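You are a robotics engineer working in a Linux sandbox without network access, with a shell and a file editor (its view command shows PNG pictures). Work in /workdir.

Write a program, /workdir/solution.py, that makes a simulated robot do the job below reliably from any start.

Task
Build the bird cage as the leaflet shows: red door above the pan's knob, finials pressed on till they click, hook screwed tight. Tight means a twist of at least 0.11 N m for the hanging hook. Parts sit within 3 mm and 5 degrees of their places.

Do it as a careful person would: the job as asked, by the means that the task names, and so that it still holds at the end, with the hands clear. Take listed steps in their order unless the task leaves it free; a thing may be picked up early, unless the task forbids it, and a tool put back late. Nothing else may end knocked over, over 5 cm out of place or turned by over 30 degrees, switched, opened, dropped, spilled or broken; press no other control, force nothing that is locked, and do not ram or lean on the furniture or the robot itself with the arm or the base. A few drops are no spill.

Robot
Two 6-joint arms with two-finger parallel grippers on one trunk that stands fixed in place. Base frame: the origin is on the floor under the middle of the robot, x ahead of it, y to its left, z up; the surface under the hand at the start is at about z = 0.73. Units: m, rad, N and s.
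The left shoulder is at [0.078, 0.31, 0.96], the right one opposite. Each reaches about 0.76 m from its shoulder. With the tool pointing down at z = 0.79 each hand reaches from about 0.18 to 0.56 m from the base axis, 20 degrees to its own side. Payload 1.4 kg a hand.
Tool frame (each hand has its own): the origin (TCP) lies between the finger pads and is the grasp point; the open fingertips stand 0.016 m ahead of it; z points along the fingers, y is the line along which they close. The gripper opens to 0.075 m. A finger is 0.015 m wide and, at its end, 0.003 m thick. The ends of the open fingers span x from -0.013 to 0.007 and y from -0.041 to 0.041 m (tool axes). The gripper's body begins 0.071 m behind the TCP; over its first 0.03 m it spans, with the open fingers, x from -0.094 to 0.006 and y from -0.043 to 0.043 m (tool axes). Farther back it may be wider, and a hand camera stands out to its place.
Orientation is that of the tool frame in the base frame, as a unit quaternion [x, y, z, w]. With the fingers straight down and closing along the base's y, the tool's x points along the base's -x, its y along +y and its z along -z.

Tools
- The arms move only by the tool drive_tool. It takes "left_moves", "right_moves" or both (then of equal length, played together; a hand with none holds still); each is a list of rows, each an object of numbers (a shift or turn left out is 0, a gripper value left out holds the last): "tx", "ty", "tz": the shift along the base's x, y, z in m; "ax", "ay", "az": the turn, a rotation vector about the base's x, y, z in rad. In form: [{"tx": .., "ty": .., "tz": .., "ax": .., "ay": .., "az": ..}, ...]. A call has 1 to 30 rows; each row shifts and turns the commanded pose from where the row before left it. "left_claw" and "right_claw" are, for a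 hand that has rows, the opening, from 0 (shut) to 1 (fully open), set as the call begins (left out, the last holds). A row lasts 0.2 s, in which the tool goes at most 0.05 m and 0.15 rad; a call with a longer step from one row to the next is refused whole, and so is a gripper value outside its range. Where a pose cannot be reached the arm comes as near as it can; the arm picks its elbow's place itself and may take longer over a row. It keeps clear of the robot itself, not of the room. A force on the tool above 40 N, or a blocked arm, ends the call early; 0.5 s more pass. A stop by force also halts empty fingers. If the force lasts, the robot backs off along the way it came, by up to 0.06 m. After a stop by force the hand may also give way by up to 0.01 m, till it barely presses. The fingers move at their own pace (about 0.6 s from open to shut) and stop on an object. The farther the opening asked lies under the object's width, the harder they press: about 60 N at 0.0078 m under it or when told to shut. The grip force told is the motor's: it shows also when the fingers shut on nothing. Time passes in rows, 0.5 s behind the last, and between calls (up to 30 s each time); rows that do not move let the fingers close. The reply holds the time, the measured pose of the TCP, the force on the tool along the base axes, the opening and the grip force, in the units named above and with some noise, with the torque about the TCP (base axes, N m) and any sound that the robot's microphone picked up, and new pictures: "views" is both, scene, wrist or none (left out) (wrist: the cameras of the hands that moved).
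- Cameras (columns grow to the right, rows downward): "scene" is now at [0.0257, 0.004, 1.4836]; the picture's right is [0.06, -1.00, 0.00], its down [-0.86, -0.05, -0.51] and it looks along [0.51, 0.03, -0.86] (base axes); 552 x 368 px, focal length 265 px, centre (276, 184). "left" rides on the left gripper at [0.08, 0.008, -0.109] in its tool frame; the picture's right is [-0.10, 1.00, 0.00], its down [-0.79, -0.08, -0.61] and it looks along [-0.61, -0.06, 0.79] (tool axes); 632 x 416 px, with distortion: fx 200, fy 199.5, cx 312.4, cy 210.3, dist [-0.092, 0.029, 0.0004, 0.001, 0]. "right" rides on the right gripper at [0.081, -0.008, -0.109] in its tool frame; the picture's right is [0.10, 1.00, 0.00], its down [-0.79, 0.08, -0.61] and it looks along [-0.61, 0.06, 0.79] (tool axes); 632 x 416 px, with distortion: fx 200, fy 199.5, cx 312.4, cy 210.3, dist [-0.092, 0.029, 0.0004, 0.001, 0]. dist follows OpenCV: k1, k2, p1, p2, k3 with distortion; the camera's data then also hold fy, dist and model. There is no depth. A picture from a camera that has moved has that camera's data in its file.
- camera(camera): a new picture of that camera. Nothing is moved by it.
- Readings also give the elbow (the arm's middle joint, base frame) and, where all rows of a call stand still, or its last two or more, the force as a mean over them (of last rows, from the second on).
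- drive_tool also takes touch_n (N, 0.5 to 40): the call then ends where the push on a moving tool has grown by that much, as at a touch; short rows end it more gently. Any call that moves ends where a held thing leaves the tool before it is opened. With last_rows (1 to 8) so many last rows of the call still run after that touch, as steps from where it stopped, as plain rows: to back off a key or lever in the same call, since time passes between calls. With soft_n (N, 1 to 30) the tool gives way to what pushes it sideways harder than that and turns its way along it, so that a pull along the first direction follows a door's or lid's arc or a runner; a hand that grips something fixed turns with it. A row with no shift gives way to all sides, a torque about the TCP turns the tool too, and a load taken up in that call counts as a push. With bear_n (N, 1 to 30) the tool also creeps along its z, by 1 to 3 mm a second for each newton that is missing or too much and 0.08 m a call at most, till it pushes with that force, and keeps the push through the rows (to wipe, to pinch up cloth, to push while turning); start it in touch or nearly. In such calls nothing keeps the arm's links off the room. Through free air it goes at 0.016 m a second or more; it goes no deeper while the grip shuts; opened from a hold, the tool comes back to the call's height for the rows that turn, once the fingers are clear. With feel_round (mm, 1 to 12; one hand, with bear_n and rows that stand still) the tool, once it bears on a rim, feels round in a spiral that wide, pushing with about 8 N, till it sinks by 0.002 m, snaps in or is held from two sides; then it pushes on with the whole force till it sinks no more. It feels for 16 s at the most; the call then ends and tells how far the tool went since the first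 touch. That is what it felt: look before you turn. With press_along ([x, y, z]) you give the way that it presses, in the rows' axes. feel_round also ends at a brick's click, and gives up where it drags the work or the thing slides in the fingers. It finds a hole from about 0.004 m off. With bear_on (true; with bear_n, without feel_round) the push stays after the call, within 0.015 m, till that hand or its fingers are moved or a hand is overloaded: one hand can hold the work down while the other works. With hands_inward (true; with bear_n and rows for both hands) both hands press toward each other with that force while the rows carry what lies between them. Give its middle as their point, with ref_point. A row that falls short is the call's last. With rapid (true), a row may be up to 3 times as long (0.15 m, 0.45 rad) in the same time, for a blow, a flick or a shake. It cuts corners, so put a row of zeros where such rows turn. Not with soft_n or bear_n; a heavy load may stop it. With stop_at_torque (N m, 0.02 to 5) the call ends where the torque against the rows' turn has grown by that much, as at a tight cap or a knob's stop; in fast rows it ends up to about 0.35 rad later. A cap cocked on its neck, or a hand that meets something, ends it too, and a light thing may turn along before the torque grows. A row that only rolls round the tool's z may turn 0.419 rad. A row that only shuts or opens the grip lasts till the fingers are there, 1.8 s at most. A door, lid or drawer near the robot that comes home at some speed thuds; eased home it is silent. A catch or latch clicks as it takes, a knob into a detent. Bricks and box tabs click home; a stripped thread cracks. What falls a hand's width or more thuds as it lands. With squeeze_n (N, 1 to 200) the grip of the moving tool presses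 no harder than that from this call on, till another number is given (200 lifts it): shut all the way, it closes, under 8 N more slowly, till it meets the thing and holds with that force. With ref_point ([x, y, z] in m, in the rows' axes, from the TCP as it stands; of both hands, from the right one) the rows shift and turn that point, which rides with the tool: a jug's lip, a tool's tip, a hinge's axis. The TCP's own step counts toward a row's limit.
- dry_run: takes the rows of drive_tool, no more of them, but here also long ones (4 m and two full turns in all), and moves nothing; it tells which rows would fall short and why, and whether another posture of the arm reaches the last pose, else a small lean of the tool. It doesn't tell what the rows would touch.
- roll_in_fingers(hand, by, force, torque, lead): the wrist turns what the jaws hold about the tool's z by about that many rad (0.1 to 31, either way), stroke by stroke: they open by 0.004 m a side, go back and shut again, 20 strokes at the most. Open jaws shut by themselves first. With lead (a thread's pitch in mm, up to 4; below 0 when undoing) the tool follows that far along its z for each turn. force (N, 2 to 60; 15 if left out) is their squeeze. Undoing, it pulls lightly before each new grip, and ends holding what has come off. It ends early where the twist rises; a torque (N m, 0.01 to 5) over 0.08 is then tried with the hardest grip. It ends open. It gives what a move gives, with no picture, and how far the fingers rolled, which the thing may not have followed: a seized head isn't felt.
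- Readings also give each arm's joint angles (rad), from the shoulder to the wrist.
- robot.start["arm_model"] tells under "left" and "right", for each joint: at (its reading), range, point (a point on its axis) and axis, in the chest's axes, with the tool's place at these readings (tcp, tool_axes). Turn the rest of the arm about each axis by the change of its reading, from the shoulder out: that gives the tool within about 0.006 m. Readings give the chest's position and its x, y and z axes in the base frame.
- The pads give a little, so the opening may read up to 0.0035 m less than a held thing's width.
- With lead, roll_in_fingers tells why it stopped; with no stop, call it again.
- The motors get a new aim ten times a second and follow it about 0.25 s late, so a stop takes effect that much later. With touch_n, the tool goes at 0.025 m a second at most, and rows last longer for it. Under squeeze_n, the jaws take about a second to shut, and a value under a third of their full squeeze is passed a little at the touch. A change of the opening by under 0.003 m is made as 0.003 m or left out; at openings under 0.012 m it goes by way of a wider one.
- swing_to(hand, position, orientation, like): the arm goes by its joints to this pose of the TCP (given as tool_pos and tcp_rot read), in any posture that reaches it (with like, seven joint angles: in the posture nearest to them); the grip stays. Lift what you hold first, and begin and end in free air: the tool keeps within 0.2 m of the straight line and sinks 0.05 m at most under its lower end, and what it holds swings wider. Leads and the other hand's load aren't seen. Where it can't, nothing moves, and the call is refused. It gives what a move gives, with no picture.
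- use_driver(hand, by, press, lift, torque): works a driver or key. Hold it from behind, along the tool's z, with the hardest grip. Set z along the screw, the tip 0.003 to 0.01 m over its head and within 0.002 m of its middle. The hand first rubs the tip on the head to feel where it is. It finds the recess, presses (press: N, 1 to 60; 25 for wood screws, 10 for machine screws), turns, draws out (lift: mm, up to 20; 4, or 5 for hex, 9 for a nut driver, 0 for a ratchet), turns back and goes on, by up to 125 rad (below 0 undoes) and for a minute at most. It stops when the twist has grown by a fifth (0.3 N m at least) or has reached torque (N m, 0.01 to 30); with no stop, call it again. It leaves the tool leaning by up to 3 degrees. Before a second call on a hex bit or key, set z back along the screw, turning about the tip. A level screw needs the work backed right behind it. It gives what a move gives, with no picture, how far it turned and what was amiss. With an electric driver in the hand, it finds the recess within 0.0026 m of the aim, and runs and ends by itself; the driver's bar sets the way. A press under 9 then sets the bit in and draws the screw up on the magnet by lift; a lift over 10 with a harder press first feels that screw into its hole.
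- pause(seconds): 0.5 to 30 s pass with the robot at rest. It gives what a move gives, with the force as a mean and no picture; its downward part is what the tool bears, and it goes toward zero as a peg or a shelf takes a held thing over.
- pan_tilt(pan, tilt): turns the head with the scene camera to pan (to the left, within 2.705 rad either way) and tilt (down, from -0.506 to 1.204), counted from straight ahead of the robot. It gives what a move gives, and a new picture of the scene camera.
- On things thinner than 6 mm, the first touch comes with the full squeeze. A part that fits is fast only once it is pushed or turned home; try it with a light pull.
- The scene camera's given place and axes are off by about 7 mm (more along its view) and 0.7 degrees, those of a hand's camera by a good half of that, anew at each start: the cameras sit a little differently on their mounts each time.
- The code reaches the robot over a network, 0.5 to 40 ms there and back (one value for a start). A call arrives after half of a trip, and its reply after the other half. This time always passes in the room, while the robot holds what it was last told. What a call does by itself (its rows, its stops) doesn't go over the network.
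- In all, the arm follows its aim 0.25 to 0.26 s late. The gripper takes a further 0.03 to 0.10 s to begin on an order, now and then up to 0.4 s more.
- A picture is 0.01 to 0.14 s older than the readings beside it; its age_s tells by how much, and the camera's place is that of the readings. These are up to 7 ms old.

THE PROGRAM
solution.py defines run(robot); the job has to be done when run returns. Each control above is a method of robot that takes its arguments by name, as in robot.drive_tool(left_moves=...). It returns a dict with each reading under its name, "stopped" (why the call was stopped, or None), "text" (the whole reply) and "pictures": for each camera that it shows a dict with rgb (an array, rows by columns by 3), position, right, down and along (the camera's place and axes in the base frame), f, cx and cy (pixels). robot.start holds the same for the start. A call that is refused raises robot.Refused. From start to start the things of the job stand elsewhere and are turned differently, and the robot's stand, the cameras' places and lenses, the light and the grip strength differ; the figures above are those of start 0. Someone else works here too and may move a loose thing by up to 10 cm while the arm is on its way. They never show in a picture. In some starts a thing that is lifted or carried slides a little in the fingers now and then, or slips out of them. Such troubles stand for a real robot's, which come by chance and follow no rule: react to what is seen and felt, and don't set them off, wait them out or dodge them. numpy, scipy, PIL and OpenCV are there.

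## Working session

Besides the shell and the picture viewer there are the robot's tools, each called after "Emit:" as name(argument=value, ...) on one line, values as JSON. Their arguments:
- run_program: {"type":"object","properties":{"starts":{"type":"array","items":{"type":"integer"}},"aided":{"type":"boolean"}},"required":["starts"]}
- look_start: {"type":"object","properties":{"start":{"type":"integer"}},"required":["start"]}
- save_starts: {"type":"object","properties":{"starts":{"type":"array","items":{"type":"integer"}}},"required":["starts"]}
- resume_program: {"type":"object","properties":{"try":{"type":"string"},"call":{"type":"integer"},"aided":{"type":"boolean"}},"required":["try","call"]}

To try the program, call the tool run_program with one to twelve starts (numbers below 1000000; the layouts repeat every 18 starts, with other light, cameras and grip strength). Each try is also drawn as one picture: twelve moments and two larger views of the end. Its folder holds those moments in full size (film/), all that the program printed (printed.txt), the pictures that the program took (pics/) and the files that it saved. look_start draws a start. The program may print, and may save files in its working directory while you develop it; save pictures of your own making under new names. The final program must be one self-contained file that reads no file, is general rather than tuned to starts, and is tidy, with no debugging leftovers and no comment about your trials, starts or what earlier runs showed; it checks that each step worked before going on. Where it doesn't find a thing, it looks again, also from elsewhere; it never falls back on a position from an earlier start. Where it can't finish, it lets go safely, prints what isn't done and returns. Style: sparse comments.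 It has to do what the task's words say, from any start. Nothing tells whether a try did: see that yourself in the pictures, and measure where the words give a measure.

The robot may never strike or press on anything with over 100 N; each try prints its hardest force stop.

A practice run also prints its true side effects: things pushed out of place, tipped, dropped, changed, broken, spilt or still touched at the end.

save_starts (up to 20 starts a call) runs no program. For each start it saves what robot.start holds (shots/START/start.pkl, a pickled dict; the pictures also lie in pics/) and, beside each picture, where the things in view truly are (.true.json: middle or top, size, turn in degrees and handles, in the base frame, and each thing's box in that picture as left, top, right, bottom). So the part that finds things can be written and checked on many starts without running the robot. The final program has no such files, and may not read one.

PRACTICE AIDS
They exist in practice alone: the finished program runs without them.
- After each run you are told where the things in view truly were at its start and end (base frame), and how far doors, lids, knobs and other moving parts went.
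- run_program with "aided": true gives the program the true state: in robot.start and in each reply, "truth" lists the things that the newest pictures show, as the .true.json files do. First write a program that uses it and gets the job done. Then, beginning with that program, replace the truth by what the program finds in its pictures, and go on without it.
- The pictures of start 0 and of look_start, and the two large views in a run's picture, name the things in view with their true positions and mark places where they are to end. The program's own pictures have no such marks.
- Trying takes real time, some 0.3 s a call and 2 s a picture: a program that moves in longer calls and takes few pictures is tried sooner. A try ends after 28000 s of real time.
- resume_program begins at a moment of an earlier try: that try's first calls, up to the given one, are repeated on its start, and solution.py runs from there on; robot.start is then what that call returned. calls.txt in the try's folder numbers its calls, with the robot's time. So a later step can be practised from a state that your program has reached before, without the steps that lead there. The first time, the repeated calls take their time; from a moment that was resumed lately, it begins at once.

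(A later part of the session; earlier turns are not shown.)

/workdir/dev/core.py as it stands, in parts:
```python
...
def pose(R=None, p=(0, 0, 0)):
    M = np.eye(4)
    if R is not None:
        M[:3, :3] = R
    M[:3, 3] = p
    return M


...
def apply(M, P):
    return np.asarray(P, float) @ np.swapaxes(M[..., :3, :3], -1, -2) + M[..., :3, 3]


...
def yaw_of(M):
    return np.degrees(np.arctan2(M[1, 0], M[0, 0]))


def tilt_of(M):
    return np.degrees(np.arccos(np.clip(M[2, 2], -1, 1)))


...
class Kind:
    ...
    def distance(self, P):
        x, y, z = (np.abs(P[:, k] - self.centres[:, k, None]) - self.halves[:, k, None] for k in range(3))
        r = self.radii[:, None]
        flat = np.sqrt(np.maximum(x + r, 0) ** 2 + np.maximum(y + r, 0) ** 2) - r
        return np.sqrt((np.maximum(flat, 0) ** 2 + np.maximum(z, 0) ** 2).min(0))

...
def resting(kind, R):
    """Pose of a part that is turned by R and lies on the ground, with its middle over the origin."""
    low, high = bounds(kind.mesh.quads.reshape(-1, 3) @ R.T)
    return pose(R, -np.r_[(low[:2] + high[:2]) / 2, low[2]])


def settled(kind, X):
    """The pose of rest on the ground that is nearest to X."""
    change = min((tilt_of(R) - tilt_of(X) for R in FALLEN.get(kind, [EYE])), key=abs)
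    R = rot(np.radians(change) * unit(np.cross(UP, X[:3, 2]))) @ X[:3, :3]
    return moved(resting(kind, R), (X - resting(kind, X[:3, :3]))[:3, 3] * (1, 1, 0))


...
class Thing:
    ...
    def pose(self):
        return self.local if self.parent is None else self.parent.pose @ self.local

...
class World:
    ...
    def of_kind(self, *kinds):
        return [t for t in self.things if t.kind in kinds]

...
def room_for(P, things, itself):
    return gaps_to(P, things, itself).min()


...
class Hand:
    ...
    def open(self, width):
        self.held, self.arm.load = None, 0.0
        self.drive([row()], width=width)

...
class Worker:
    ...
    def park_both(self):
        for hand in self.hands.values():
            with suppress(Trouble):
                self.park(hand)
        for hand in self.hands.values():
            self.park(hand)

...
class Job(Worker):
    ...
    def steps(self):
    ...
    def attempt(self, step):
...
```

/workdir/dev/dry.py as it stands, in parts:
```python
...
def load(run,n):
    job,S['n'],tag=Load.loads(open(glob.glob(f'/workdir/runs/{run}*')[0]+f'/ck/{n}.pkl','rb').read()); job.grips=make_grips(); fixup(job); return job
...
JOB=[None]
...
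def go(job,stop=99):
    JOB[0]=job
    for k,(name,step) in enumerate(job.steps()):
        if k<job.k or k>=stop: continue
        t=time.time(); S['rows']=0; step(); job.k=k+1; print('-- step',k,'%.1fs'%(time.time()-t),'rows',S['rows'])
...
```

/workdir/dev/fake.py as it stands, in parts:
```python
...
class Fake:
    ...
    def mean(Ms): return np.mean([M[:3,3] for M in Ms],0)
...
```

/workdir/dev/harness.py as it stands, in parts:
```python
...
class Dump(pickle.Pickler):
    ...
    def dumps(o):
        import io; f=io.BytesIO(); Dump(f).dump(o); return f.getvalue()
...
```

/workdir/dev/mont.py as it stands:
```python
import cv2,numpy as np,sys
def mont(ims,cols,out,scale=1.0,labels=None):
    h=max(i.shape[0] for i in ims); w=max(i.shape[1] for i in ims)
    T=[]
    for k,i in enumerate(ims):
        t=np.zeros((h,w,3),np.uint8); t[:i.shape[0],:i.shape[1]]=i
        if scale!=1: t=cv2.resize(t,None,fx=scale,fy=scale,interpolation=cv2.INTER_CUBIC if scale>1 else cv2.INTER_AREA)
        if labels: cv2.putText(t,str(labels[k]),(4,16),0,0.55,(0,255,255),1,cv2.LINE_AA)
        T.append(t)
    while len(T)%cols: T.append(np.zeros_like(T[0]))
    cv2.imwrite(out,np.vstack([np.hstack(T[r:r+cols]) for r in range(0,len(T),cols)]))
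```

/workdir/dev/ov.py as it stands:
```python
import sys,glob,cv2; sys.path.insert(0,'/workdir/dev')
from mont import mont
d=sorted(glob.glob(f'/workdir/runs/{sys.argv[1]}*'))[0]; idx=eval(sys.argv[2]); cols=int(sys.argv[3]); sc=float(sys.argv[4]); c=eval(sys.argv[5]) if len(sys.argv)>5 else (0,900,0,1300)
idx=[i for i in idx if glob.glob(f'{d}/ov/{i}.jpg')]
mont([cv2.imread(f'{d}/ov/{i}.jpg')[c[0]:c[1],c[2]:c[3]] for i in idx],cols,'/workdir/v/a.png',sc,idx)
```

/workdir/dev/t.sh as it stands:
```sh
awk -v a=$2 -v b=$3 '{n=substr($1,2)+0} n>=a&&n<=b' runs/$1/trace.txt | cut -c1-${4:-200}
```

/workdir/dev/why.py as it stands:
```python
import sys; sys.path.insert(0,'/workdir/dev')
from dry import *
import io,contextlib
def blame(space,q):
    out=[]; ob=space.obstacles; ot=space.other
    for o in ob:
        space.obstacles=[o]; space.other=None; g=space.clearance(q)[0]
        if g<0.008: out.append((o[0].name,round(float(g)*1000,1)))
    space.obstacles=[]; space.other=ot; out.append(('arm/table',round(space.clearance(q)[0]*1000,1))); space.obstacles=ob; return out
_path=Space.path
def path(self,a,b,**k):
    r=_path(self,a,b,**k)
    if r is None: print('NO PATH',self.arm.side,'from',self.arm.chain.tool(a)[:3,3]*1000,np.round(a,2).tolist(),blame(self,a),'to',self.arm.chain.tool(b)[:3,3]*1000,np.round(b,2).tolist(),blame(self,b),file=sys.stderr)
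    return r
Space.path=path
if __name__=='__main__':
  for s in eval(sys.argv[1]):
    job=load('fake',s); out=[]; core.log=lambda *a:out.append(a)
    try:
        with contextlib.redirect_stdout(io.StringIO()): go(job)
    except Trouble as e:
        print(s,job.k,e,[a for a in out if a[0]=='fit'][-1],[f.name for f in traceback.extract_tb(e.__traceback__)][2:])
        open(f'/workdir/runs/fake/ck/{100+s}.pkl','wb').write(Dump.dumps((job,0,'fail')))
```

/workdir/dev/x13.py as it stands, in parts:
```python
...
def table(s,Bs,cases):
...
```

```bash
cd /workdir && cat > dev/x25.py <<'EOF'
"""Dry runs with a fallen part that may lie against other things."""
import sys; sys.path.insert(0,'/workdir/dev')
from why import *
def search(self,thing):
    self.park_both(); thing.local=settled(thing.kind,thing.local); thing.astray=False
Job.search=search
STEP={'CUP':(6,2),'POST':(8,4),'PERCH':(14,2),'FINIAL':(19,4),'HOOK':(23,1),'ROOF':(18,1),'GRATE':(5,1)}
def state(s,k):
    f=f'/workdir/runs/fake/ck/{1000*k+s}.pkl'
    core.log=lambda *a:None
    if not os.path.exists(f):
        job=load('fake',s)
        with contextlib.redirect_stdout(io.StringIO()): go(job,k)
        open(f,'wb').write(Dump.dumps((job,0,'x')))
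    return load('fake',1000*k+s)
def make(name,s,rep):
    kind=KINDS[name]; rng=np.random.default_rng(100*s+rep); k0,n=STEP[name]
    job=state(s,k0+rep%n); w=job.world; JOB[0]=job
    t=min([t for t in w.of_kind(kind) if not t.seated],key=lambda t:abs(t.pose[1,3])); a,b=t.pose[:2,3],job.one(BASE).pose[:2,3]
    if t.in_hand: return None,None
    Rs=[R for R in FALLEN.get(kind,[rz(0)]) if tilt_of(R)>45] or [rz(0)]; R=Rs[rng.integers(len(Rs))]
    p=a+(b-a)*rng.uniform(0,.5)+rng.normal(0,.03,2); yaw=rng.uniform(0,360) if kind not in (ROOF,GRATE) else yaw_of(t.pose)+rng.normal(0,20)
    for i in range(6000):
        X=pose(rz(yaw+rng.normal(0,i/20)),(*(p+rng.normal(0,i*4e-5,2)),0))@resting(kind,R); P=apply(w.table.pose@X,kind.points)
        if room_for(P,w.things,t)>0.0005 and P[:,0].min()>job.front-.02 and w.fences[2].distance(P).min()>0: break
    t.parent,t.local,t.home=w.table,X,(w.table,X); t.sought=True
    return job,t
if __name__=='__main__':
  for name in sys.argv[1].split(','):
    k0,n=STEP[name]
    for s in eval(sys.argv[2]):
      for rep in eval(sys.argv[3]):
        job,t=make(name,s,rep)
        if job is None: continue
        w=job.world; P=apply(t.pose,t.kind.points); p=P.mean(0); tl=tilt_of(t.pose)
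        near=min((round(room_for(P,[o],t)*1000),o.kind.name) for o in w.things if o is not t)
        out=[]; core.log=lambda *a:out.append(a); t0=time.time()
        try:
            with contextlib.redirect_stdout(io.StringIO()),contextlib.redirect_stderr(io.StringIO()):
                for k,(_,step) in enumerate(job.steps()):
                    if job.k<=k<k0+n and not t.seated: job.attempt(step)
            r='ok'
        except Trouble as e: r='FAIL %s'%e
        print(name,s,rep,np.round(p[:2]*1000).astype(int),'t%.0f'%tl,near,r,'%.0fs'%(time.time()-t0),*[f'{a[2][0]}{a[3]}' if a[0]=='fit' else a[0] for a in out if a[0] in('fit','relay','nudge','defer')],flush=True)
EOF
cat > dev/a25.sh <<'EOF'
cd /workdir/dev; export OMP_NUM_THREADS=1; python3 -c "import dry"
python3 x25.py $1 "range(0,18,2)" "$2" > /tmp/a25_0.txt 2>&1 &
python3 x25.py $1 "range(1,18,2)" "$2" > /tmp/a25_1.txt 2>&1; wait
cat /tmp/a25_[01].txt > /tmp/a25.txt
for k in ${1//,/ }; do echo $k ok $(grep "^$k" /tmp/a25.txt | grep -c " ok ") of $(grep -c "^$k" /tmp/a25.txt); done
grep -v " ok " /tmp/a25.txt | cut -c1-150 | head -${3:-40}
EOF
rm -f runs/fake/ck/[0-9][0-9][0-9][0-9]*.pkl; ls runs/fake/ck | head -50 | tr '\n' ' '; time bash dev/a25.sh CUP,HOOK "range(2)"
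```

```text
0.pkl 1.pkl 10.pkl 100.pkl 101.pkl 106.pkl 108.pkl 109.pkl 11.pkl 110.pkl 111.pkl 112.pkl 114.pkl 115.pkl 116.pkl 12.pkl 13.pkl 14.pkl 15.pkl 16.pkl 17.pkl 2.pkl 3.pkl 4.pkl 5.pkl 6.pkl 7.pkl 8.pkl 9.pkl CUP ok 35 of 36
HOOK ok 27 of 36
HOOK 8 0 [ 445 -462] t90 (2, 'strip') FAIL the hook cannot be stood up 7s
HOOK 10 1 [ 584 -417] t90 (3, 'strip') FAIL the hook cannot be stood up 6s
HOOK 12 1 [ 519 -393] t90 (6, 'strip') FAIL the hook cannot be stood up 7s
CUP 3 1 [ 256 -395] t85 (40, 'base') FAIL the cup cannot be stood up 8s
HOOK 7 0 [ 507 -291] t90 (20, 'strip') FAIL no grip takes the hook to its place 18s r0.04 r-0.09
HOOK 11 1 [ 452 -401] t90 (6, 'strip') FAIL the hook cannot be stood up 8s
HOOK 13 0 [ 545 -344] t90 (3, 'strip') FAIL the hook cannot be stood up 7s
HOOK 15 0 [ 603 -436] t90 (18, 'strip') FAIL the hook cannot be stood up 3s
HOOK 17 0 [ 556 -191] t90 (40, 'base') FAIL no grip takes the hook to its place 22s r-0.0 r-0.13
HOOK 17 1 [ 632 -308] t90 (2, 'strip') FAIL the hook cannot be stood up 3s
real	7m26.292s
user	13m16.162s
sys	0m1.655s
```

```bash
cd /workdir && cp /tmp/a25.txt /tmp/a25_cuphook.txt; time bash dev/a25.sh FINIAL,PERCH,POST "range(2)" 60
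```

```text
Still running in the background as job /tmp/bash_jobs.1000/2948f39aad51 (pid 12152).
```

```bash
cd /workdir && bash dev/t.sh 026_start77 30 110 170 | grep -v "drive_tool" | cut -c1-190 | head -70
```

```text
[30] see left inn 0.9 0.14 pan:0.84/203 [-0.1  0.2 -0.1 -0.   0.  -0. ]
[30] expect pan 203 0.84
[34] see left inn 0.6 0.07 pan:0.82/221 [-0.7  0.1 -0.4 -0.  -0.1  0. ]
[36] see left inn 0.8 0.67 pan:0.68/219 [ 0.2  0.1 -0.4 -0.1 -0.  -0.1] base:0.97/95 [ 0.1 -0.1 -0.   0.   0.   0. ]
[36] expect base 95 0.97
[38] see left inn 0.4 0.02 pan:0.69/219 [-0.1  0.  -0.1  0.  -0.1  0. ] base:0.93/109 [ 0.1  0.1 -0.   0.   0.  -0. ]
[38] nose [-72.  -95.2   2.   76.  -95.8   2.4]
[40] see left inn 0.2 0.03 pan:0.67/220 [-0.  -0.  -0.1  0.  -0.   0. ] base:0.93/116 [-0.  0. -0.  0.  0. -0.]
[40] nose [-74.3 -93.5   0.8  73.7 -93.6   0.7]
[42] see left inn 0.2 0.03 pan:0.68/218 [-0.  -0.  -0.1 -0.  -0.   0. ] base:0.93/119 [-0. -0. -0.  0. -0.  0.]
[42] nose [-73.7 -91.    1.1  74.3 -90.8   1.6]
[44] see left inn 0.1 0.05 pan:0.69/218 [-0. -0. -0. -0. -0.  0.] base:0.92/125 [ 0.1  0.  -0.   0.  -0.  -0. ]
[44] nose [-73.7 -87.1   2.   74.3 -87.1   2.8]
[46] see left inn 0.4 0.13 pan:0.73/218 [ 0.  -0.  -0.1  0.  -0.   0. ] base:0.94/126 [-0.2  5.3 -0.   0.  -0.   0.1]
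[46] pan off [ -2.  -17.   -1.9  -2.2   0.4  -0.1] lag 10.1 0.9365724633594331
[48] see left inn 0.9 0.29 pan:0.70/218 [-0.  -0.  -0.1  0.  -0.   0. ] base:0.89/108 [ 0.1 -0.4 -0.  -0.   0.   0. ]
[48] expect base 108 0.89
[50] see left inn 0.3 0.09 pan:0.70/218 [ 0.  -0.  -0.1  0.  -0.   0. ] base:0.92/107 [ 0.  -0.1 -0.  -0.   0.   0. ]
[50] nose [-72.9 -97.4   2.4  75.1 -97.6   2.9]
[52] see left inn 0.2 0.07 pan:0.67/218 [ 0. -0. -0.  0. -0.  0.] base:0.93/112 [ 0. -0. -0. -0.  0. -0.]
[52] nose [-73.6 -93.7   3.   74.4 -93.8   3.2]
[54] see left inn 0.1 0.02 pan:0.69/218 [-0. -0. -0.  0. -0.  0.] base:0.95/124 [ 0. -0. -0. -0.  0.  0.]
[54] nose [-73.  -89.5   3.6  75.  -90.    3.8]
[56] see left inn 0.0 0.02 pan:0.70/217 [-0. -0. -0. -0. -0. -0.] base:0.92/126 [-0.1 -0.1 -0.  -0.   0.   0. ]
[56] nose [-74.1 -86.9   2.7  73.9 -87.2   2.4]
[58] see left inn 0.4 0.14 pan:0.71/216 [ 0.  -0.  -0.1  0.  -0.   0. ] base:0.94/131 [-0.2  6.6 -0.   0.  -0.   0.1]
[58] pan off [ -3.4 -17.8  -0.7  -2.2   0.6   0. ] lag 9.5 0.9385626652112695
[60] see left inn 0.9 0.29 pan:0.71/217 [-0. -0. -0.  0. -0.  0.] base:0.90/111 [ 0.  -0.3 -0.  -0.   0.   0. ]
[60] expect base 111 0.90
[62] see left inn 0.3 0.10 pan:0.72/217 [-0. -0. -0. -0. -0.  0.] base:0.93/111 [-0.1 -0.1 -0.   0.   0.   0. ]
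[62] nose [-75.  -98.8   1.9  72.9 -97.9   2.1]
[64] see left inn 0.2 0.05 pan:0.69/217 [-0. -0. -0. -0. -0.  0.] base:0.91/114 [-0.  -0.1 -0.   0.   0.   0. ]
[64] nose [-73.3 -92.7   1.6  74.7 -93.    2.2]
[66] see left inn 0.2 0.04 pan:0.68/217 [ 0. -0. -0. -0. -0.  0.] base:0.90/122 [-0.  -0.1 -0.   0.  -0.   0. ]
[66] nose [-73.6 -90.    2.   74.4 -90.1   2.1]
[68] see left inn 0.0 0.02 pan:0.70/217 [ 0. -0. -0. -0. -0.  0.] base:0.91/125 [-0.  -0.1 -0.  -0.   0.   0. ]
[68] nose [-73.5 -86.6   1.2  74.5 -86.9   1.5]
[70] see left inn 0.3 0.09 pan:0.73/217 [ 0. -0. -0. -0. -0.  0.] base:0.92/126 [-0.3  6.7 -0.   0.  -0.   0. ]
[70] pan off [ -1.7 -17.4  -1.7  -2.2   0.5  -0.1] lag 9.4 0.9242700971916608
[72] see left inn 1.0 0.29 pan:0.72/217 [-0. -0. -0. -0. -0.  0.] base:0.93/109 [ 0.1 -0.2 -0.  -0.   0.  -0. ]
[72] expect base 109 0.93
[74] see left inn 0.4 0.12 pan:0.70/217 [ 0. -0. -0.  0. -0.  0.] base:0.91/108 [-0. -0. -0.  0.  0.  0.]
[74] nose [-73.2 -96.6   2.   74.8 -96.7   2.2]
[76] see left inn 0.2 0.03 pan:0.69/217 [ 0. -0. -0. -0. -0.  0.] base:0.95/110 [-0. -0. -0.  0. -0. -0.]
[76] nose [-72.9 -92.7   2.   75.1 -93.    1.9]
[78] see left inn 0.1 0.02 pan:0.70/217 [ 0. -0. -0. -0. -0.  0.] base:0.91/121 [-0. -0. -0.  0. -0. -0.]
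[78] nose [-74.3 -90.4   1.   73.7 -90.5   0.5]
[80] see left inn 0.1 0.03 pan:0.69/217 [ 0. -0. -0. -0. -0.  0.] base:0.91/125 [-0. -0. -0.  0. -0.  0.]
[80] nose [-74.8 -87.9   0.2  73.2 -87.6   0.5]
[82] see left inn 0.3 0.07 pan:0.77/217 [ 0. -0. -0.  0. -0.  0.] base:0.93/125 [-0.2  6.9 -0.   0.  -0.   0.1]
[82] pan off [ -2.4 -17.8  -2.5  -2.1   0.4  -0.1] lag 9.8 0.9274341039116378
[84] see left inn 0.8 0.25 pan:0.72/217 [-0. -0. -0.  0. -0.  0.] base:0.93/106 [ 0.1 -0.3 -0.  -0.   0.  -0. ]
[84] expect base 106 0.93
[86] see left inn 0.4 0.11 pan:0.71/217 [ 0. -0. -0.  0. -0.  0.] base:0.93/103 [-0.1 -0.1 -0.   0.   0.   0. ]
[86] nose [-73.4 -97.6   2.9  74.6 -97.8   2.8]
[88] see left inn 0.3 0.07 pan:0.70/217 [ 0. -0. -0.  0. -0.  0.] base:0.94/117 [-0.1 -0.1 -0.  -0.   0.   0. ]
[88] nose [-75.2 -93.7   2.8  72.8 -93.6   3.3]
[90] see left inn 0.2 0.03 pan:0.71/217 [ 0. -0. -0. -0. -0.  0.] base:0.96/121 [-0.1 -0.1 -0.   0.  -0.   0. ]
[90] nose [-72.9 -89.3   3.6  75.1 -89.5   4.2]
[92] see left inn 0.1 0.02 pan:0.73/217 [ 0. -0. -0. -0. -0.  0.] base:0.96/122 [-0. -0. -0.  0. -0.  0.]
[92] nose [-73.9 -87.5   3.8  74.1 -87.5   4.2]
[94] see left inn 0.3 0.07 pan:0.73/217 [ 0. -0. -0. -0. -0.  0.] base:0.94/129 [-0.1  7.   0.   0.  -0.  -0. ]
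[94] pan off [ -2.  -17.7  -1.1  -2.    0.5  -0.1] lag 9.8 0.9361479520886912
[96] see left inn 0.9 0.28 pan:0.70/217 [-0. -0. -0.  0. -0.  0.] base:0.94/104 [ 0.1 -0.2 -0.  -0.   0.  -0. ]
[96] expect base 104 0.94
[98] see left inn 0.3 0.10 pan:0.71/217 [ 0. -0. -0. -0. -0.  0.] base:0.90/108 [-0. -0. -0.  0. -0.  0.]
[98] nose [-73.8 -96.7   1.3  74.2 -97.7   1.2]
[100] see left inn 0.2 0.04 pan:0.72/216 [ 0. -0. -0. -0. -0.  0.] base:0.94/112 [-0.1 -0.  -0.   0.   0.   0. ]
[100] nose [-73.4 -93.9   1.8  74.6 -94.    2.4]
[102] see left inn 0.1 0.02 pan:0.71/216 [-0. -0. -0. -0. -0.  0.] base:0.93/124 [-0. -0. -0. -0. -0.  0.]
```

```bash
cd /workdir && grep "nose\|pan off\|TROUBLE\|fit pan\|slid" runs/026_start77/trace.txt | awk '{n=substr($1,2)+0} n>104' | grep -v nose | cut -c1-120; grep "nose" runs/026_start77/trace.txt | tail -6; python3 dev/ov.py 026_start77 "[44,46]" 1 1.0
```

```text
[106] pan off [ -2.8 -17.8  -2.1  -2.2   0.4  -0. ] lag 10.3 0.9163579615287657
[107] TROUBLE the pan does not go into its slot
[121] pan off [ -2.2 -17.8  -2.4  -2.1   0.5   0. ] lag 10.9 0.9305649133023431
[133] pan off [ -2.2 -17.6  -1.1  -2.2   0.5   0. ] lag 9.6 0.955713179320494
[145] pan off [ -2.3 -17.8  -2.4  -2.3   0.5  -0. ] lag 9.7 0.927719456303886
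[157] pan off [ -1.6 -17.8  -2.9  -2.9   0.5  -0.1] lag 13.5 0.9207709435261529
[169] pan off [ -1.6 -18.2  -1.8  -2.8   0.6   0.1] lag 14.0 0.9249443075196668
[181] pan off [ -2.1 -18.2  -2.7  -2.8   0.7   0. ] lag 13.5 0.9410835227539527
[182] TROUBLE the pan does not go into its slot
[196] pan off [ -0.9 -15.    2.   -1.3   0.5  -1.7] lag 11.4 0.9088509170715359
[208] pan off [-1.5  1.4  3.5  0.1  0.  -0.1] lag -0.8 0.8631099583830487
[210] pan off [-0.9  0.4  1.9  0.  -0.  -0.2] lag 0.3 0.9115871207076167
[212] pan off [-0.8  0.3  1.5  0.1 -0.1  0.2] lag -0.1 0.8970414608163219
[214] pan off [-1.6  0.8  1.   0.   0.1  0.3] lag -0.7 0.8815860149336952
[225] pan off [-0.2 -0.4 -0.1 -0.1  0.1  0.1] [0.5 0.5 0.3 0.2 0.2 0.3]
[234] slid [-3.   4.9  0.4  0.  -0.1  1.6] [2.1 0.  0.1]
[236] slid [-0.1  0.3  0.8 -0.  -0.1  0.4] [ 2.4 -0.2 -0.4]
[238] slid [ 1.2  2.5  0.6 -0.  -0.1 -0.1] [1.6 0.7 1.3]
[240] slid [ 0.9 -1.   0.8 -0.1 -0.  -0.1] [1.8 0.9 2.1]
[242] slid [ 0.1  0.4  1.  -0.1  0.   0.1] [4.4 0.6 2.2]
[244] slid [-0.   0.6  0.6 -0.1  0.   0.1] [2.2 1.2 6.7]
[255] pan off [-0.3 -0.4 -0.2 -0.1  0.1  0.2] [0.5 0.5 0.3 0.2 0.2 0.3]
[259] TROUBLE the grate is not where it was
[276]    slid [ 0.  -1.5 -4.6] [ 3.1 -2.6 -0.2] [-0.9  1.4  0.1]
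[301]    slid [ 2.   1.  -4.6] [ 8.5 -8.2 -0.3] [0.  0.8 0.5]
[325]    slid [ 1.7 -1.  -5.8] [ 8.9 -8.2 -0.4] [-0.9  0.8 -0.3]
[350]    slid [-4.9 -2.3  2.2] [ 9.3 -9.9 -0. ] [ 0.7 -0.2  1.6]
[358]    slid [-2.8  1.4  2.6] [-8.9 -9.5 -0.1] [ 1.3 -0.5  2.3]
[366]    slid [2.1 0.7 4.5] [ 8.9  8.3 -0.2] [ 0.  -0.3  4.3]
[374]    slid [-1.8 -1.   1.9] [ 9.  -9.5  0.2] [1.1 0.7 3. ]
[382]    slid [-1.   0.5  2.2] [-9.1 -9.3  0.1] [0.  0.2 3.6]
[390]    slid [0.9 1.7 4.4] [8.6 8.6 0.1] [-0.5  1.5  3.1]
[394] TROUBLE the post does not go in
[403]    slid [-2.7 -0.7  4.9] [ 8.9 -9.9  0.1] [ 0.3 -0.5  3.5]
[411]    slid [-0.7 -0.5  4.8] [-9.6 -9.8  0.4] [-0.2 -0.1  4.2]
[419]    slid [2.5 2.  7.2] [9.  8.4 0.3] [0.1 1.4 6.2]
[427]    slid [-4.3 -1.   5. ] [  9.3 -10.2   0. ] [-0.5 -0.1  5. ]
[435]    slid [0.6 1.9 4.3] [-8.9 -9.5  0.4] [-0.6  0.9  4. ]
[443]    slid [2.3 2.9 6.7] [8.8 8.5 0. ] [-1.4  1.9  5. ]
[447] TROUBLE the post does not go in
[456]    slid [-2.8 -1.1  4.7] [ 8.9 -9.8  0.2] [0.3 0.1 2. ]
[464]    slid [-1.5 -1.1  4.9] [-9.3 -9.4  0.1] [ 1.5 -0.3  2.2]
[472]    slid [1.5 1.7 6.2] [8.8 8.4 0.1] [-1.7  1.2  3.8]
[480]    slid [-3.1 -3.3  4.7] [ 9.5 -9.7  0.1] [-1.2  2.4  5.5]
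[488]    slid [-0.3  2.2  4.5] [-8.8 -9.4  0.2] [-0.4  1.7  5.1]
[496]    slid [4.4 3.9 6.6] [ 8.7  8.2 -0.1] [-1.6  0.6  6.7]
[500] TROUBLE the post does not go in
[509]    slid [-2.5 -0.6  4. ] [ 9.1 -9.5  0. ] [-0.5  0.8  2.9]
[517]    slid [-1.6 -0.5  4.2] [ -9.5 -10.1   0.2] [-1.3  1.   3.7]
[525]    slid [-0.4  1.  -1.2] [ 8.8  9.  -0. ] [0.3 0.8 2.1]
[553]    slid [ 1.  -0.1 -3. ] [ 9.  -9.  -0.1] [ 0.4 -1.5 -0.2]
[578]    slid [ 1.1  1.4 -4.2] [ 8.7 -8.6 -0.1] [ 2.3 -1.3  0.6]
[603]    slid [ 0.8  0.6 -4.9] [-8.6 -8.9 -0.5] [-0.9 -1.2 -0.9]
[621] slide short panel left 52 0.72 11.3 -> 0.92 23.2 [14.7 -0.1  6.8 -0.2  0.2 -0. ]
[644]    slid [-0.   4.7 -4.1] [-9.6 -1.8 -0.5] [-0.1  0.   0.3]
[675]    slid [ 3.2  3.7 -5.9] [-9.3 -0.9 -0.4] [ 0.1 -1.3 -1. ]
[754]    slid [ 3.5  4.1 -3.2] [ 9.1 -1.   0.2] [1.6 0.2 0.7]
[764]    slid [-0.3  6.6 -4.4] [ 9.   1.3 -0.2] [0.3 0.4 1.6]
[774]    slid [ 1.4  5.9 -3.7] [-9.  -0.9 -0.2] [-1.4 -0.5 -0.2]
[805]    slid [ 2.9  5.1 -5.2] [ 9.2 -0.7  0.3] [ 1.1 -0.3 -0.2]
[192] nose [-72.7 -89.7   2.5  75.3 -90.1   3. ]
[194] nose [-73.6 -87.4   1.4  74.4 -87.5   1.7]
[200] nose [-77.1 -97.6   2.1  70.9 -97.5   1.9]
[202] nose [-73.8 -92.8   4.4  74.2 -93.1   4.8]
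[204] nose [-76.5 -90.3   2.1  71.5 -90.5   1.9]
[206] nose [-75.1 -87.1   2.4  72.9 -87.3   2.5]
```

View /workdir/v/a.png

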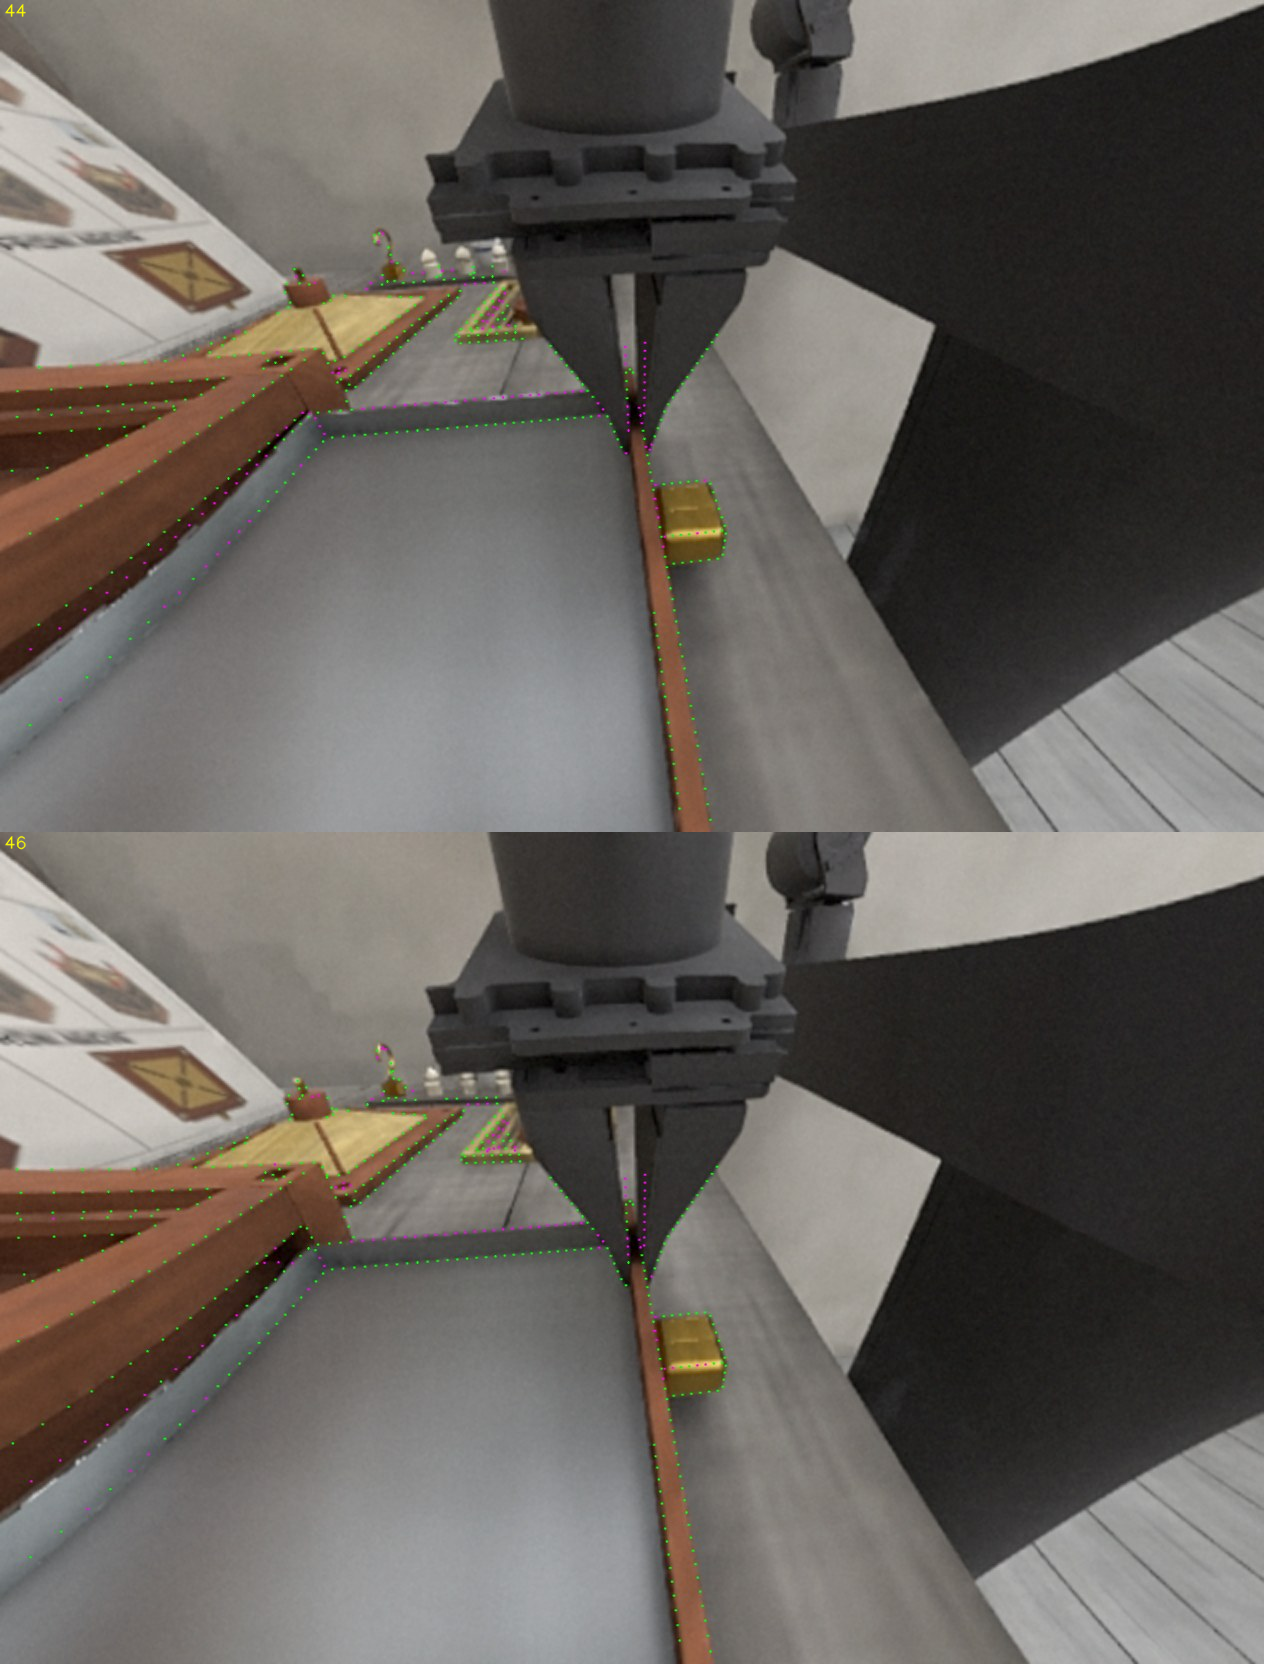

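```bash
cd /workdir && bash dev/t.sh 026_start77 1 30 150 | grep see; bash dev/t.sh 026_start77 336 354 200 | grep -v drive_tool; python3 dev/ov.py 026_start77 "[347,353]" 1 1.0
```

```text
[8] see left inn 12.2 0.22
[14] see right inn 10.7 0.21
[15] see scene inn 0.3 0.05
[17] see left inn 23.3 3.52
[17] see left inn 0.3 0.03
[19] see right inn 9.2 3.49
[19] see right inn 0.4 0.06
[21] see left inn 5.6 0.55
[21] see left inn 0.8 0.06
[24] see right inn 5.6 0.42
[24] see right inn 0.3 0.03
[28] see left inn 1.4 0.53 pan:0.82/197 [-0.3  0.3 -0.1  0.   0.  -0. ]
[30] see left inn 0.9 0.14 pan:0.84/203 [-0.1  0.2 -0.1 -0.   0.  -0. ]
[338] see left inn 1.1 0.78 post block:0.42/82 [ 0.7  0.5  0.  -0.   0.  -0. ] post:0.83/134 [-0.1 -0.   0.1 -0.  -0.1  0.3]
[338] expect post 134 0.83
[340] see left inn 0.6 0.11 post:0.76/144 [ 0.  -0.   0.  -0.  -0.   0.1]
[340] expect post 144 0.76
[344] see left inn 0.5 0.14 post:0.74/147 [ 0.5 -0.6  0.2 -0.2 -0.2  0. ]
[346] see left inn 3.4 0.46 base:0.92/86 [ 0.2  0.2  0.   0.  -0.  -0. ] post:0.72/148 [ 0.9  0.2  0.   0.1 -0.4  0. ]
[346] == checkpoint hover real 784
[348] see left inn 0.3 0.12 base:0.82/117 [ 0.1  0.   0.  -0.  -0.  -0. ] post:0.62/144 [ 0.4  0.   0.   0.  -0.1  0. ]
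[348]    hover [-1. -1.] [-4.2 -0.1  3.3] [ 8.5 -9.1 -0.5] [ 1.5 -0.6 -0.4]
[349]    dip [-6.6 -4.5  1.8] [ 9.4 -9.9 -0.3] [-1.3  0.9  3.2]
[350]    slid [-4.9 -2.3  2.2] [ 9.3 -9.9 -0. ] [ 0.7 -0.2  1.6]
[351]    up [-6.1 -1.5  3.5] [ 0.6 -1.2 -0.3] [-1.3  1.1  2.8]
[353] see left inn 1.5 0.17 base:0.94/110 [ 0.1  0.1  0.   0.  -0.  -0. ] post:0.71/145 [ 0.4  0.   0.   0.  -0.1  0. ]
[353]    seen [-4.8 -3.1  4.8] [ 0.7 -1.4 -0.1] [0.1 0.2 1.9]
```

View /workdir/v/a.png

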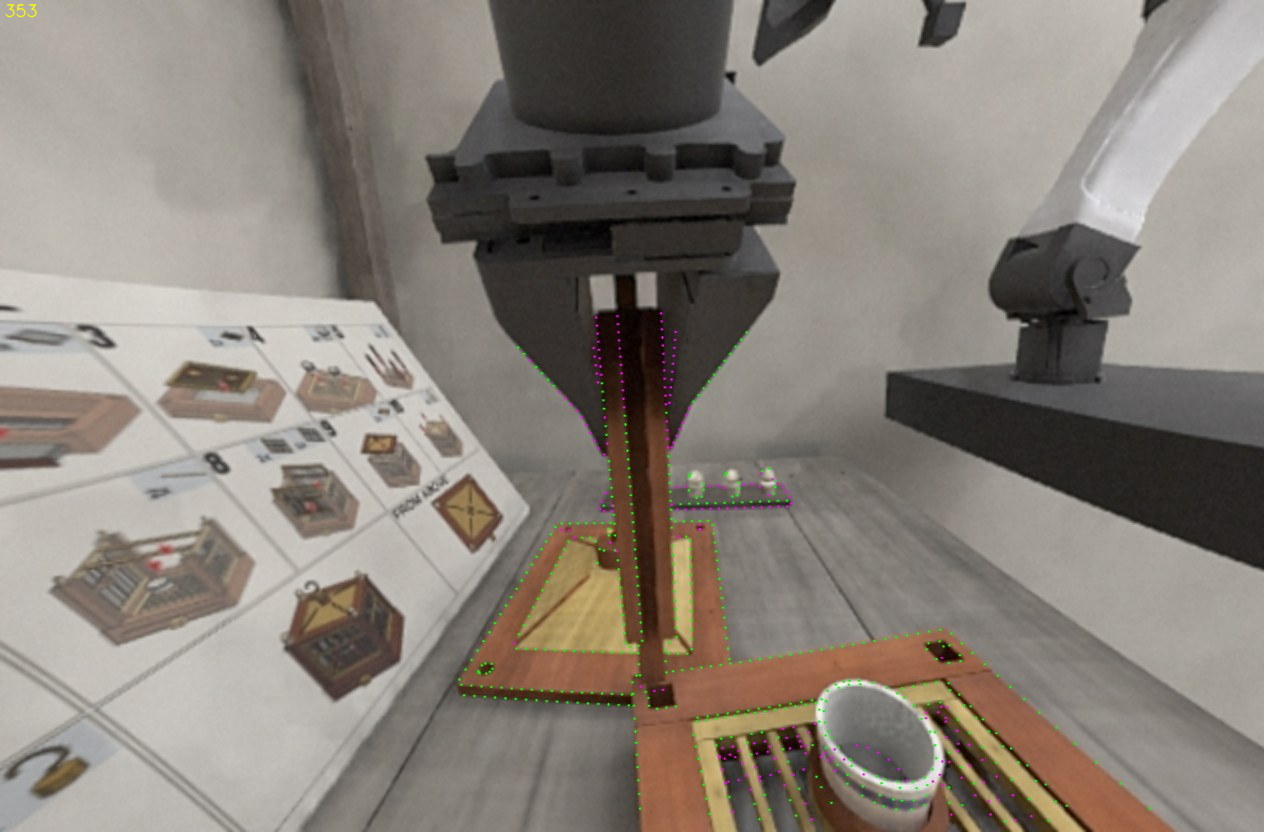

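```bash
cd /workdir && for s in runs/026_*; do echo $s $(grep "see" $s/trace.txt | head -2 | cut -d' ' -f3-); done; cat src/e_world.py; python3 dev/ov.py 026_start77 "[8]" 1 1.0
```

```text
runs/026_start72 left inn 1.0 0.13 right inn 2.0 0.16
runs/026_start73 left inn 6.6 0.20 right inn 5.5 0.29
runs/026_start74 left inn 6.5 0.34 right inn 3.1 0.24
runs/026_start75 left inn 6.2 0.23 right inn 2.7 0.15
runs/026_start76 left inn 11.0 0.13 right inn 2.5 0.19
runs/026_start77 left inn 12.2 0.22 right inn 10.7 0.21
runs/026_start78 left inn 4.0 0.18 right inn 1.9 0.11
runs/026_start79 left inn 8.6 0.12 right inn 3.6 0.21
runs/026_start80 left inn 6.5 0.22 right inn 2.9 0.17
runs/026_start81 left inn 4.4 0.21 right inn 6.3 0.22
runs/026_start82 left inn 1.5 0.30 right inn 4.6 0.15
runs/026_start83 left inn 2.2 0.14 right inn 10.3 0.26


# ---------------------------------------------------------------- what is known about the scene

TABLE_Z = 0.73


class Thing:
    """A pose relative to a parent; its uncertainty sits in the world's covariance."""

    def __init__(self, world, kind, parent, local, sd):
        self.world, self.kind, self.parent, self.local = world, kind, parent, local
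        self.slots = world.enlist(self, sd)
        self.points, self.fit = 0, 0.0
        self.seated = self.astray = self.sought = False
        self.home, self.votes, self.turned = None, {}, 0

    @property
    def pose(self):
        return self.local if self.parent is None else self.parent.pose @ self.local

    @property
    def in_hand(self):
        return isinstance(self.parent, Linkage)

    def jacobian(self):
        J = np.zeros((6, len(self.world.cov))) if self.parent is None else adjoint(inv(self.local)) @ self.parent.jacobian()
        J[:, self.slots] += np.eye(6)
        return J

    def nudge(self, step):
        self.local = self.local @ twist(step)

    def rides_on(self, other):
        return self is other or (isinstance(self.parent, Thing) and self.parent.rides_on(other)) or self.parent is other


class Linkage:
    """Where a hand truly is: each joint has an unknown offset, gain, sag and a small wandering error."""

    WANDER = 0.003

    def __init__(self, world, start, side):
        self.world, self.side, self.chain = world, side, Chain(start, side)
        sag = (0, 0.002, 0.003, 0.01, 0.01, 0.01)
        self.slots = world.enlist(self, np.r_[np.full(6, 0.035), np.full(6, 0.012), sag, np.full(6, self.WANDER)])
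        self.errors = np.zeros((4, 6))
        self.q, self.width = None, OPEN_WIDTH
        self.load = 0.0

    def read(self, reply):
        q = self.chain.joints(reply[self.side + '_joint angles'])
        T = self.chain.tool(q)
        J = T[:3, :3] @ self.chain.jacobian(q)[:3]
        q = q + J.T @ np.linalg.solve(J @ J.T + 0.02 * np.eye(3), reply[self.side + '_tool_pos'] - T[:3, 3])
        if self.q is not None:
            kept = np.exp(-np.linalg.norm(q - self.q) / 1.2)
            wander, cov = self.slots[18:], self.world.cov
            self.errors[3] *= kept
            cov[wander] *= kept
            cov[:, wander] *= kept
            cov[wander, wander] += (1 - kept ** 2) * self.WANDER ** 2
        self.q, self.width = q, reply[self.side + '_gripper_width']

    def terms(self, q):
        return np.array([np.ones(6), q - (0, 0.4, 1.8, 0.4, 0, 0), self.chain.gravity(q, self.load), np.ones(6)])

    def true_joints(self, q):
        return q + (self.terms(q) * self.errors).sum(0)

    def bias(self, Q):
        """Quick estimate of the errors at many postures."""
        return self.true_joints(self.q) - self.q + (Q - self.q) * self.errors[1]

    def reach(self, T):
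        """Readings at which the tool is about at these poses."""
        Q = self.chain.solve(T)
        return Q - self.bias(Q)

    def aim(self, T):
        q = self.reach(T)
        return q + self.chain.solve(T) - self.true_joints(q)

    @property
    def pose(self):
        return self.chain.tool(self.true_joints(self.q))

    def jacobian(self):
        J = np.zeros((6, len(self.world.cov)))
        J[:, self.slots] = np.tile(self.chain.jacobian(self.true_joints(self.q)), 4) * self.terms(self.q).ravel()
        return J

    def nudge(self, step):
        self.errors += step.reshape(4, 6)

    def bodies(self):
        T, points, _ = self.chain.frames(self.true_joints(self.q))
        fingers = [(mesh, T @ shift(0, s * self.width / 2, 0)) for mesh, s in zip(FINGER_MESHES, SIGNS)]
        links = [(LINK_MESH, pose(Rotation.align_vectors([b - a], [UP])[0].as_matrix(), a)) for a, b in zip(points[1:3], points[2:4])]
        return fingers + [(PALM_MESH, T)] + links


class World:
    """One Kalman filter over the arms, the cameras and the things, fed by edges in the pictures."""

    def __init__(self, start):
        self.cov, self.nodes, self.things, self.fences = np.zeros((0, 0)), [], [], []
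        self.berth = 0.0
        self.table = Thing(self, None, None, shift(0, 0, TABLE_Z), spread(0, 0, 4, 0.1, 0.1, 0))
        self.head = Thing(self, None, None, EYE, np.zeros(6))
        self.cameras = {'scene': Thing(self, None, self.head, EYE, spread(5, 5, 8, 0.6, 0.6, 0.6))}
        self.arms = {side: Linkage(self, start, side) for side in ('left', 'right')}
        for side, arm in self.arms.items():
            arm.read(start)
            mount = inv(arm.pose) @ Picture(side, start['pictures'][side]).read
            self.cameras[side] = Thing(self, None, arm, mount, spread(2.5, 2.5, 4.2, 0.4, 0.4, 0.4))

    def enlist(self, node, sd):
        n = len(self.cov)
        self.cov = np.pad(self.cov, (0, len(sd)))
        self.cov[n:, n:] = np.diag(np.square(sd))
        self.nodes.append(node)
        return np.arange(n, n + len(sd))

    def add(self, kind, parent, local, sd):
        self.things.append(Thing(self, kind, parent, local, sd))
        return self.things[-1]

    def of_kind(self, *kinds):
        return [t for t in self.things if t.kind in kinds]

    def nudge(self, step):
        for node in self.nodes:
            node.nudge(step[node.slots])

    def relative(self, thing, other):
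        """Pose of a thing in another's frame, and its Jacobian as a twist in the thing's own frame."""
        M = inv(other.pose) @ thing.pose
        return M, thing.jacobian() - adjoint(inv(M)) @ other.jacobian()

    def attach(self, thing, parent):
        thing.local, J = self.relative(thing, parent)
        thing.parent = parent
        self.cov[thing.slots] = J @ self.cov
        self.cov[:, thing.slots] = self.cov @ J.T

    def reframe(self, thing, change):
        """Gives a thing a new frame, such as one turned round, without changing what is known."""
        A = adjoint(inv(change))
        thing.local = thing.local @ change
        self.cov[thing.slots] = A @ self.cov[thing.slots]
        self.cov[:, thing.slots] = self.cov[:, thing.slots] @ A.T

    def put(self, thing, parent, local, sd):
        thing.parent, thing.local = parent, local
        self.cov[thing.slots] = self.cov[:, thing.slots] = 0
        self.shake(thing, sd)

    def shake(self, thing, sd, about=EYE):
        root = adjoint(about) * sd
        self.cov[np.ix_(thing.slots, thing.slots)] += root @ root.T

    def measure(self, H, residual, sd):
        K = self.cov @ H.T @ np.linalg.inv(H @ self.cov @ H.T + np.diag(np.square(sd)))
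        self.nudge(K @ residual)
        self.cov -= K @ H @ self.cov

    def tie(self, thing, other, wanted, sd, about=EYE):
        """Takes as known, within sd at the frame 'about' on the thing, that it has this pose in the other's frame."""
        M, J = self.relative(thing, other)
        self.measure(adjoint(inv(about)) @ J, untwist(inv(M @ about) @ wanted @ about), sd)

    def doubt(self, thing, other, about=EYE):
        H = adjoint(inv(about)) @ self.relative(thing, other)[1]
        return np.sqrt(np.maximum(np.diag(H @ self.cov @ H.T), 0))

    def camera_pose(self, pic):
        if pic.camera == 'scene':
            self.head.local = pic.read
        return self.cameras[pic.camera].pose

    def bodies(self, pic):
        """Everything that may show in a picture: the things, then the fingers beside the camera, then the rest."""
        arms = sorted(self.arms.values(), key=lambda arm: arm.side != pic.camera)
        view = inv(self.camera_pose(pic))
        found = [(t.kind.mesh, t.pose) for t in self.things] + arms[0].bodies() + arms[1].bodies()
        return [(mesh, view @ M) for mesh, M in found]

    def outline(self, pic, spacing, only=None):
        """Edge points, and for each body the Jacobian of its twist in the camera's frame."""
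        camera, n = self.cameras[pic.camera], len(self.things)
        nodes = self.things + ([] if pic.camera == 'scene' else [camera.parent] * 2)
        wanted = range(len(nodes)) if only is None else [self.things.index(t) for t in only]
        outline = Outline(pic, self.bodies(pic), wanted, spacing)
        outline.usable = (outline.body < n) | outline.step
        shown, outline.slot = np.unique(outline.body, return_inverse=True)
        outline.nodes = [nodes[k] for k in shown]
        view, moved = inv(camera.pose), camera.jacobian()
        outline.frames = [view @ node.pose for node in outline.nodes]
        outline.H = np.array([adjoint(M) @ node.jacobian() - moved for node, M in zip(outline.nodes, outline.frames)])
        return outline

    def match(self, pic, done, spacing, search):
        """One round of fitting. 'done' is the correction made so far from this picture; the new total is returned."""
        o = self.outline(pic, spacing)
        if len(o.uv) < 20:
            return done, None
        H = o.H.reshape(-1, len(self.cov))
        S = H @ self.cov @ H.T
        for k, M in enumerate(o.frames):
            flaw = adjoint(M) * spread(0.25, 0.25, 0.25, 0.1, 0.1, 0.1)
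            S[6 * k:6 * k + 6, 6 * k:6 * k + 6] += flaw @ flaw.T
        root = np.linalg.cholesky(S + 1e-12 * np.eye(len(S)))
        A = np.zeros((len(o.uv), len(S)))
        for k in range(len(o.nodes)):
            A[o.slot == k] = o.gain[o.slot == k] @ root[6 * k:6 * k + 6]
        z = np.linalg.solve(root, H @ done)
        reach = np.percentile(np.linalg.norm(A, axis=1), 90)
        o.scan(np.clip(3 * reach + 3, 6, 60) if search else 6)
        o.offset += (A @ z)[:, None]
        if search and reach > 1.5:
            z = o.search(A, 1000 if reach < 5 else 5000)
        else:
            z = o.settle(A, z, (2.5, 2, 1.5, 1.2, 1))
        gain = self.cov @ np.linalg.solve(root, H).T
        self.nudge(gain @ z - done)
        weight = o.pull(A @ z, 1.0)[1]
        o.information, o.state_gain = (A.T * weight / 2.0 ** 2) @ A, gain
        o.agreement = o.agree(A @ z)
        return gain @ z, o

    def see(self, pic, watch=()):
        """Updates all poses from a picture. Watched things may have been knocked or may have slipped."""
        done, o = self.match(pic, np.zeros(len(self.cov)), 6, True)
        for thing in watch:
            done = self.follow(pic, thing, done)
        for _ in range(4):
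            before = done
            done, o = self.match(pic, done, 3.5, False)
            if o is None or np.abs((o.gain * (o.H @ (done - before))[o.slot]).sum(1)).max() < 2:
                break
        for thing in self.things:
            thing.points, thing.fit = 0, 0.0
        if o is None:
            return
        eye = np.eye(len(o.information))
        self.cov -= o.state_gain @ (eye - np.linalg.inv(eye + o.information)) @ o.state_gain.T
        self.cov = (self.cov + self.cov.T) / 2
        for k, node in enumerate(o.nodes):
            if isinstance(node, Thing):
                node.points, node.fit = (o.slot == k).sum(), o.agreement[o.slot == k].mean()

    def try_out(self, pic, thing, root):
        """Which of a thing's edge points are found where it is, and which at the best place within a spread; the step to there."""
        o = self.outline(pic, 4, [t for t in self.things if t.rides_on(thing)])
        if len(o.uv) < 25:
            return np.zeros(1), np.zeros(1), np.zeros(6)
        A = o.gain @ adjoint(inv(self.camera_pose(pic)) @ thing.pose) @ root
        o.scan(np.clip(3 * np.linalg.norm(A, axis=1).max(), 6, 40))
        z = o.search(A, 1500)
        return o.agree(0 * A[:, 0]), o.agree(A @ z), root @ z

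    def follow(self, pic, thing, done):
        """Tests whether a thing sits markedly better a little way off, and if so moves it there."""
        if thing.in_hand:
            about, sd = pose(None, inv(thing.local)[:3, 3]), spread(2.5, 2.5, 3, 4, 4, 4)
        elif thing.parent.kind is BASE and thing.kind is not PAN:
            about, sd = EYE, spread(3, 3, 6, 2, 2, 3)
        else:
            about, sd = pose(thing.pose[:3, :3].T), spread(6, 6, 1, 0.7, 0.7, 4)
        still, moved, step = self.try_out(pic, thing, adjoint(about) * sd)
        done = done.copy()
        loose = thing.in_hand and room_for(apply(thing.pose, thing.kind.points), self.things, thing) > 0
        if loose and still.mean() < 0.8 and len(still) > 40 and self.follow_slide(pic, thing, moved):
            done[thing.slots] = 0
        elif moved.mean() > still.mean() + 0.08 + 0.8 / np.sqrt(len(moved)):
            self.shake(thing, sd, about)
            thing.nudge(step)
            done[thing.slots] += step
        return done

    def follow_slide(self, pic, thing, nearby):
        """The same for a held thing that may have sunk and swung a long way between the pads."""
        before, down = thing.local, unit(thing.parent.pose[2, :3] * (-1, 0, -1))
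        sd, found = spread(4, 0.7, 4, 0.7, 3.5, 0.7), []
        for drop, swing in product(range(0, 29, 7), range(-16, 17, 8)):
            thing.local = pose(ry(swing), drop * MM * down) @ before
            _, agree, step = self.try_out(pic, thing, adjoint(inv(before)) * sd)
            found.append(((agree - 0.5).sum() - 0.1 * (drop + abs(swing)), agree.mean(), thing.local @ twist(step)))
        votes, share, local = max(found, key=lambda f: f[0])
        change = untwist(local @ inv(before))
        slid = (share > 0.65 and votes > (nearby - 0.5).sum() + 0.7 * np.sqrt(len(nearby))
                and (change[:3] @ down > 0.005 or abs(change[4]) > np.radians(5)))
        if slid: log('slide', thing.kind.name, pic.camera, len(nearby), '%.2f %.1f -> %.2f %.1f' % (nearby.mean(), (nearby - 0.5).sum(), share, votes), mmdeg(change))
        thing.local = local if slid else before
        if slid:
            self.shake(thing, sd, inv(local))
        return slid
```

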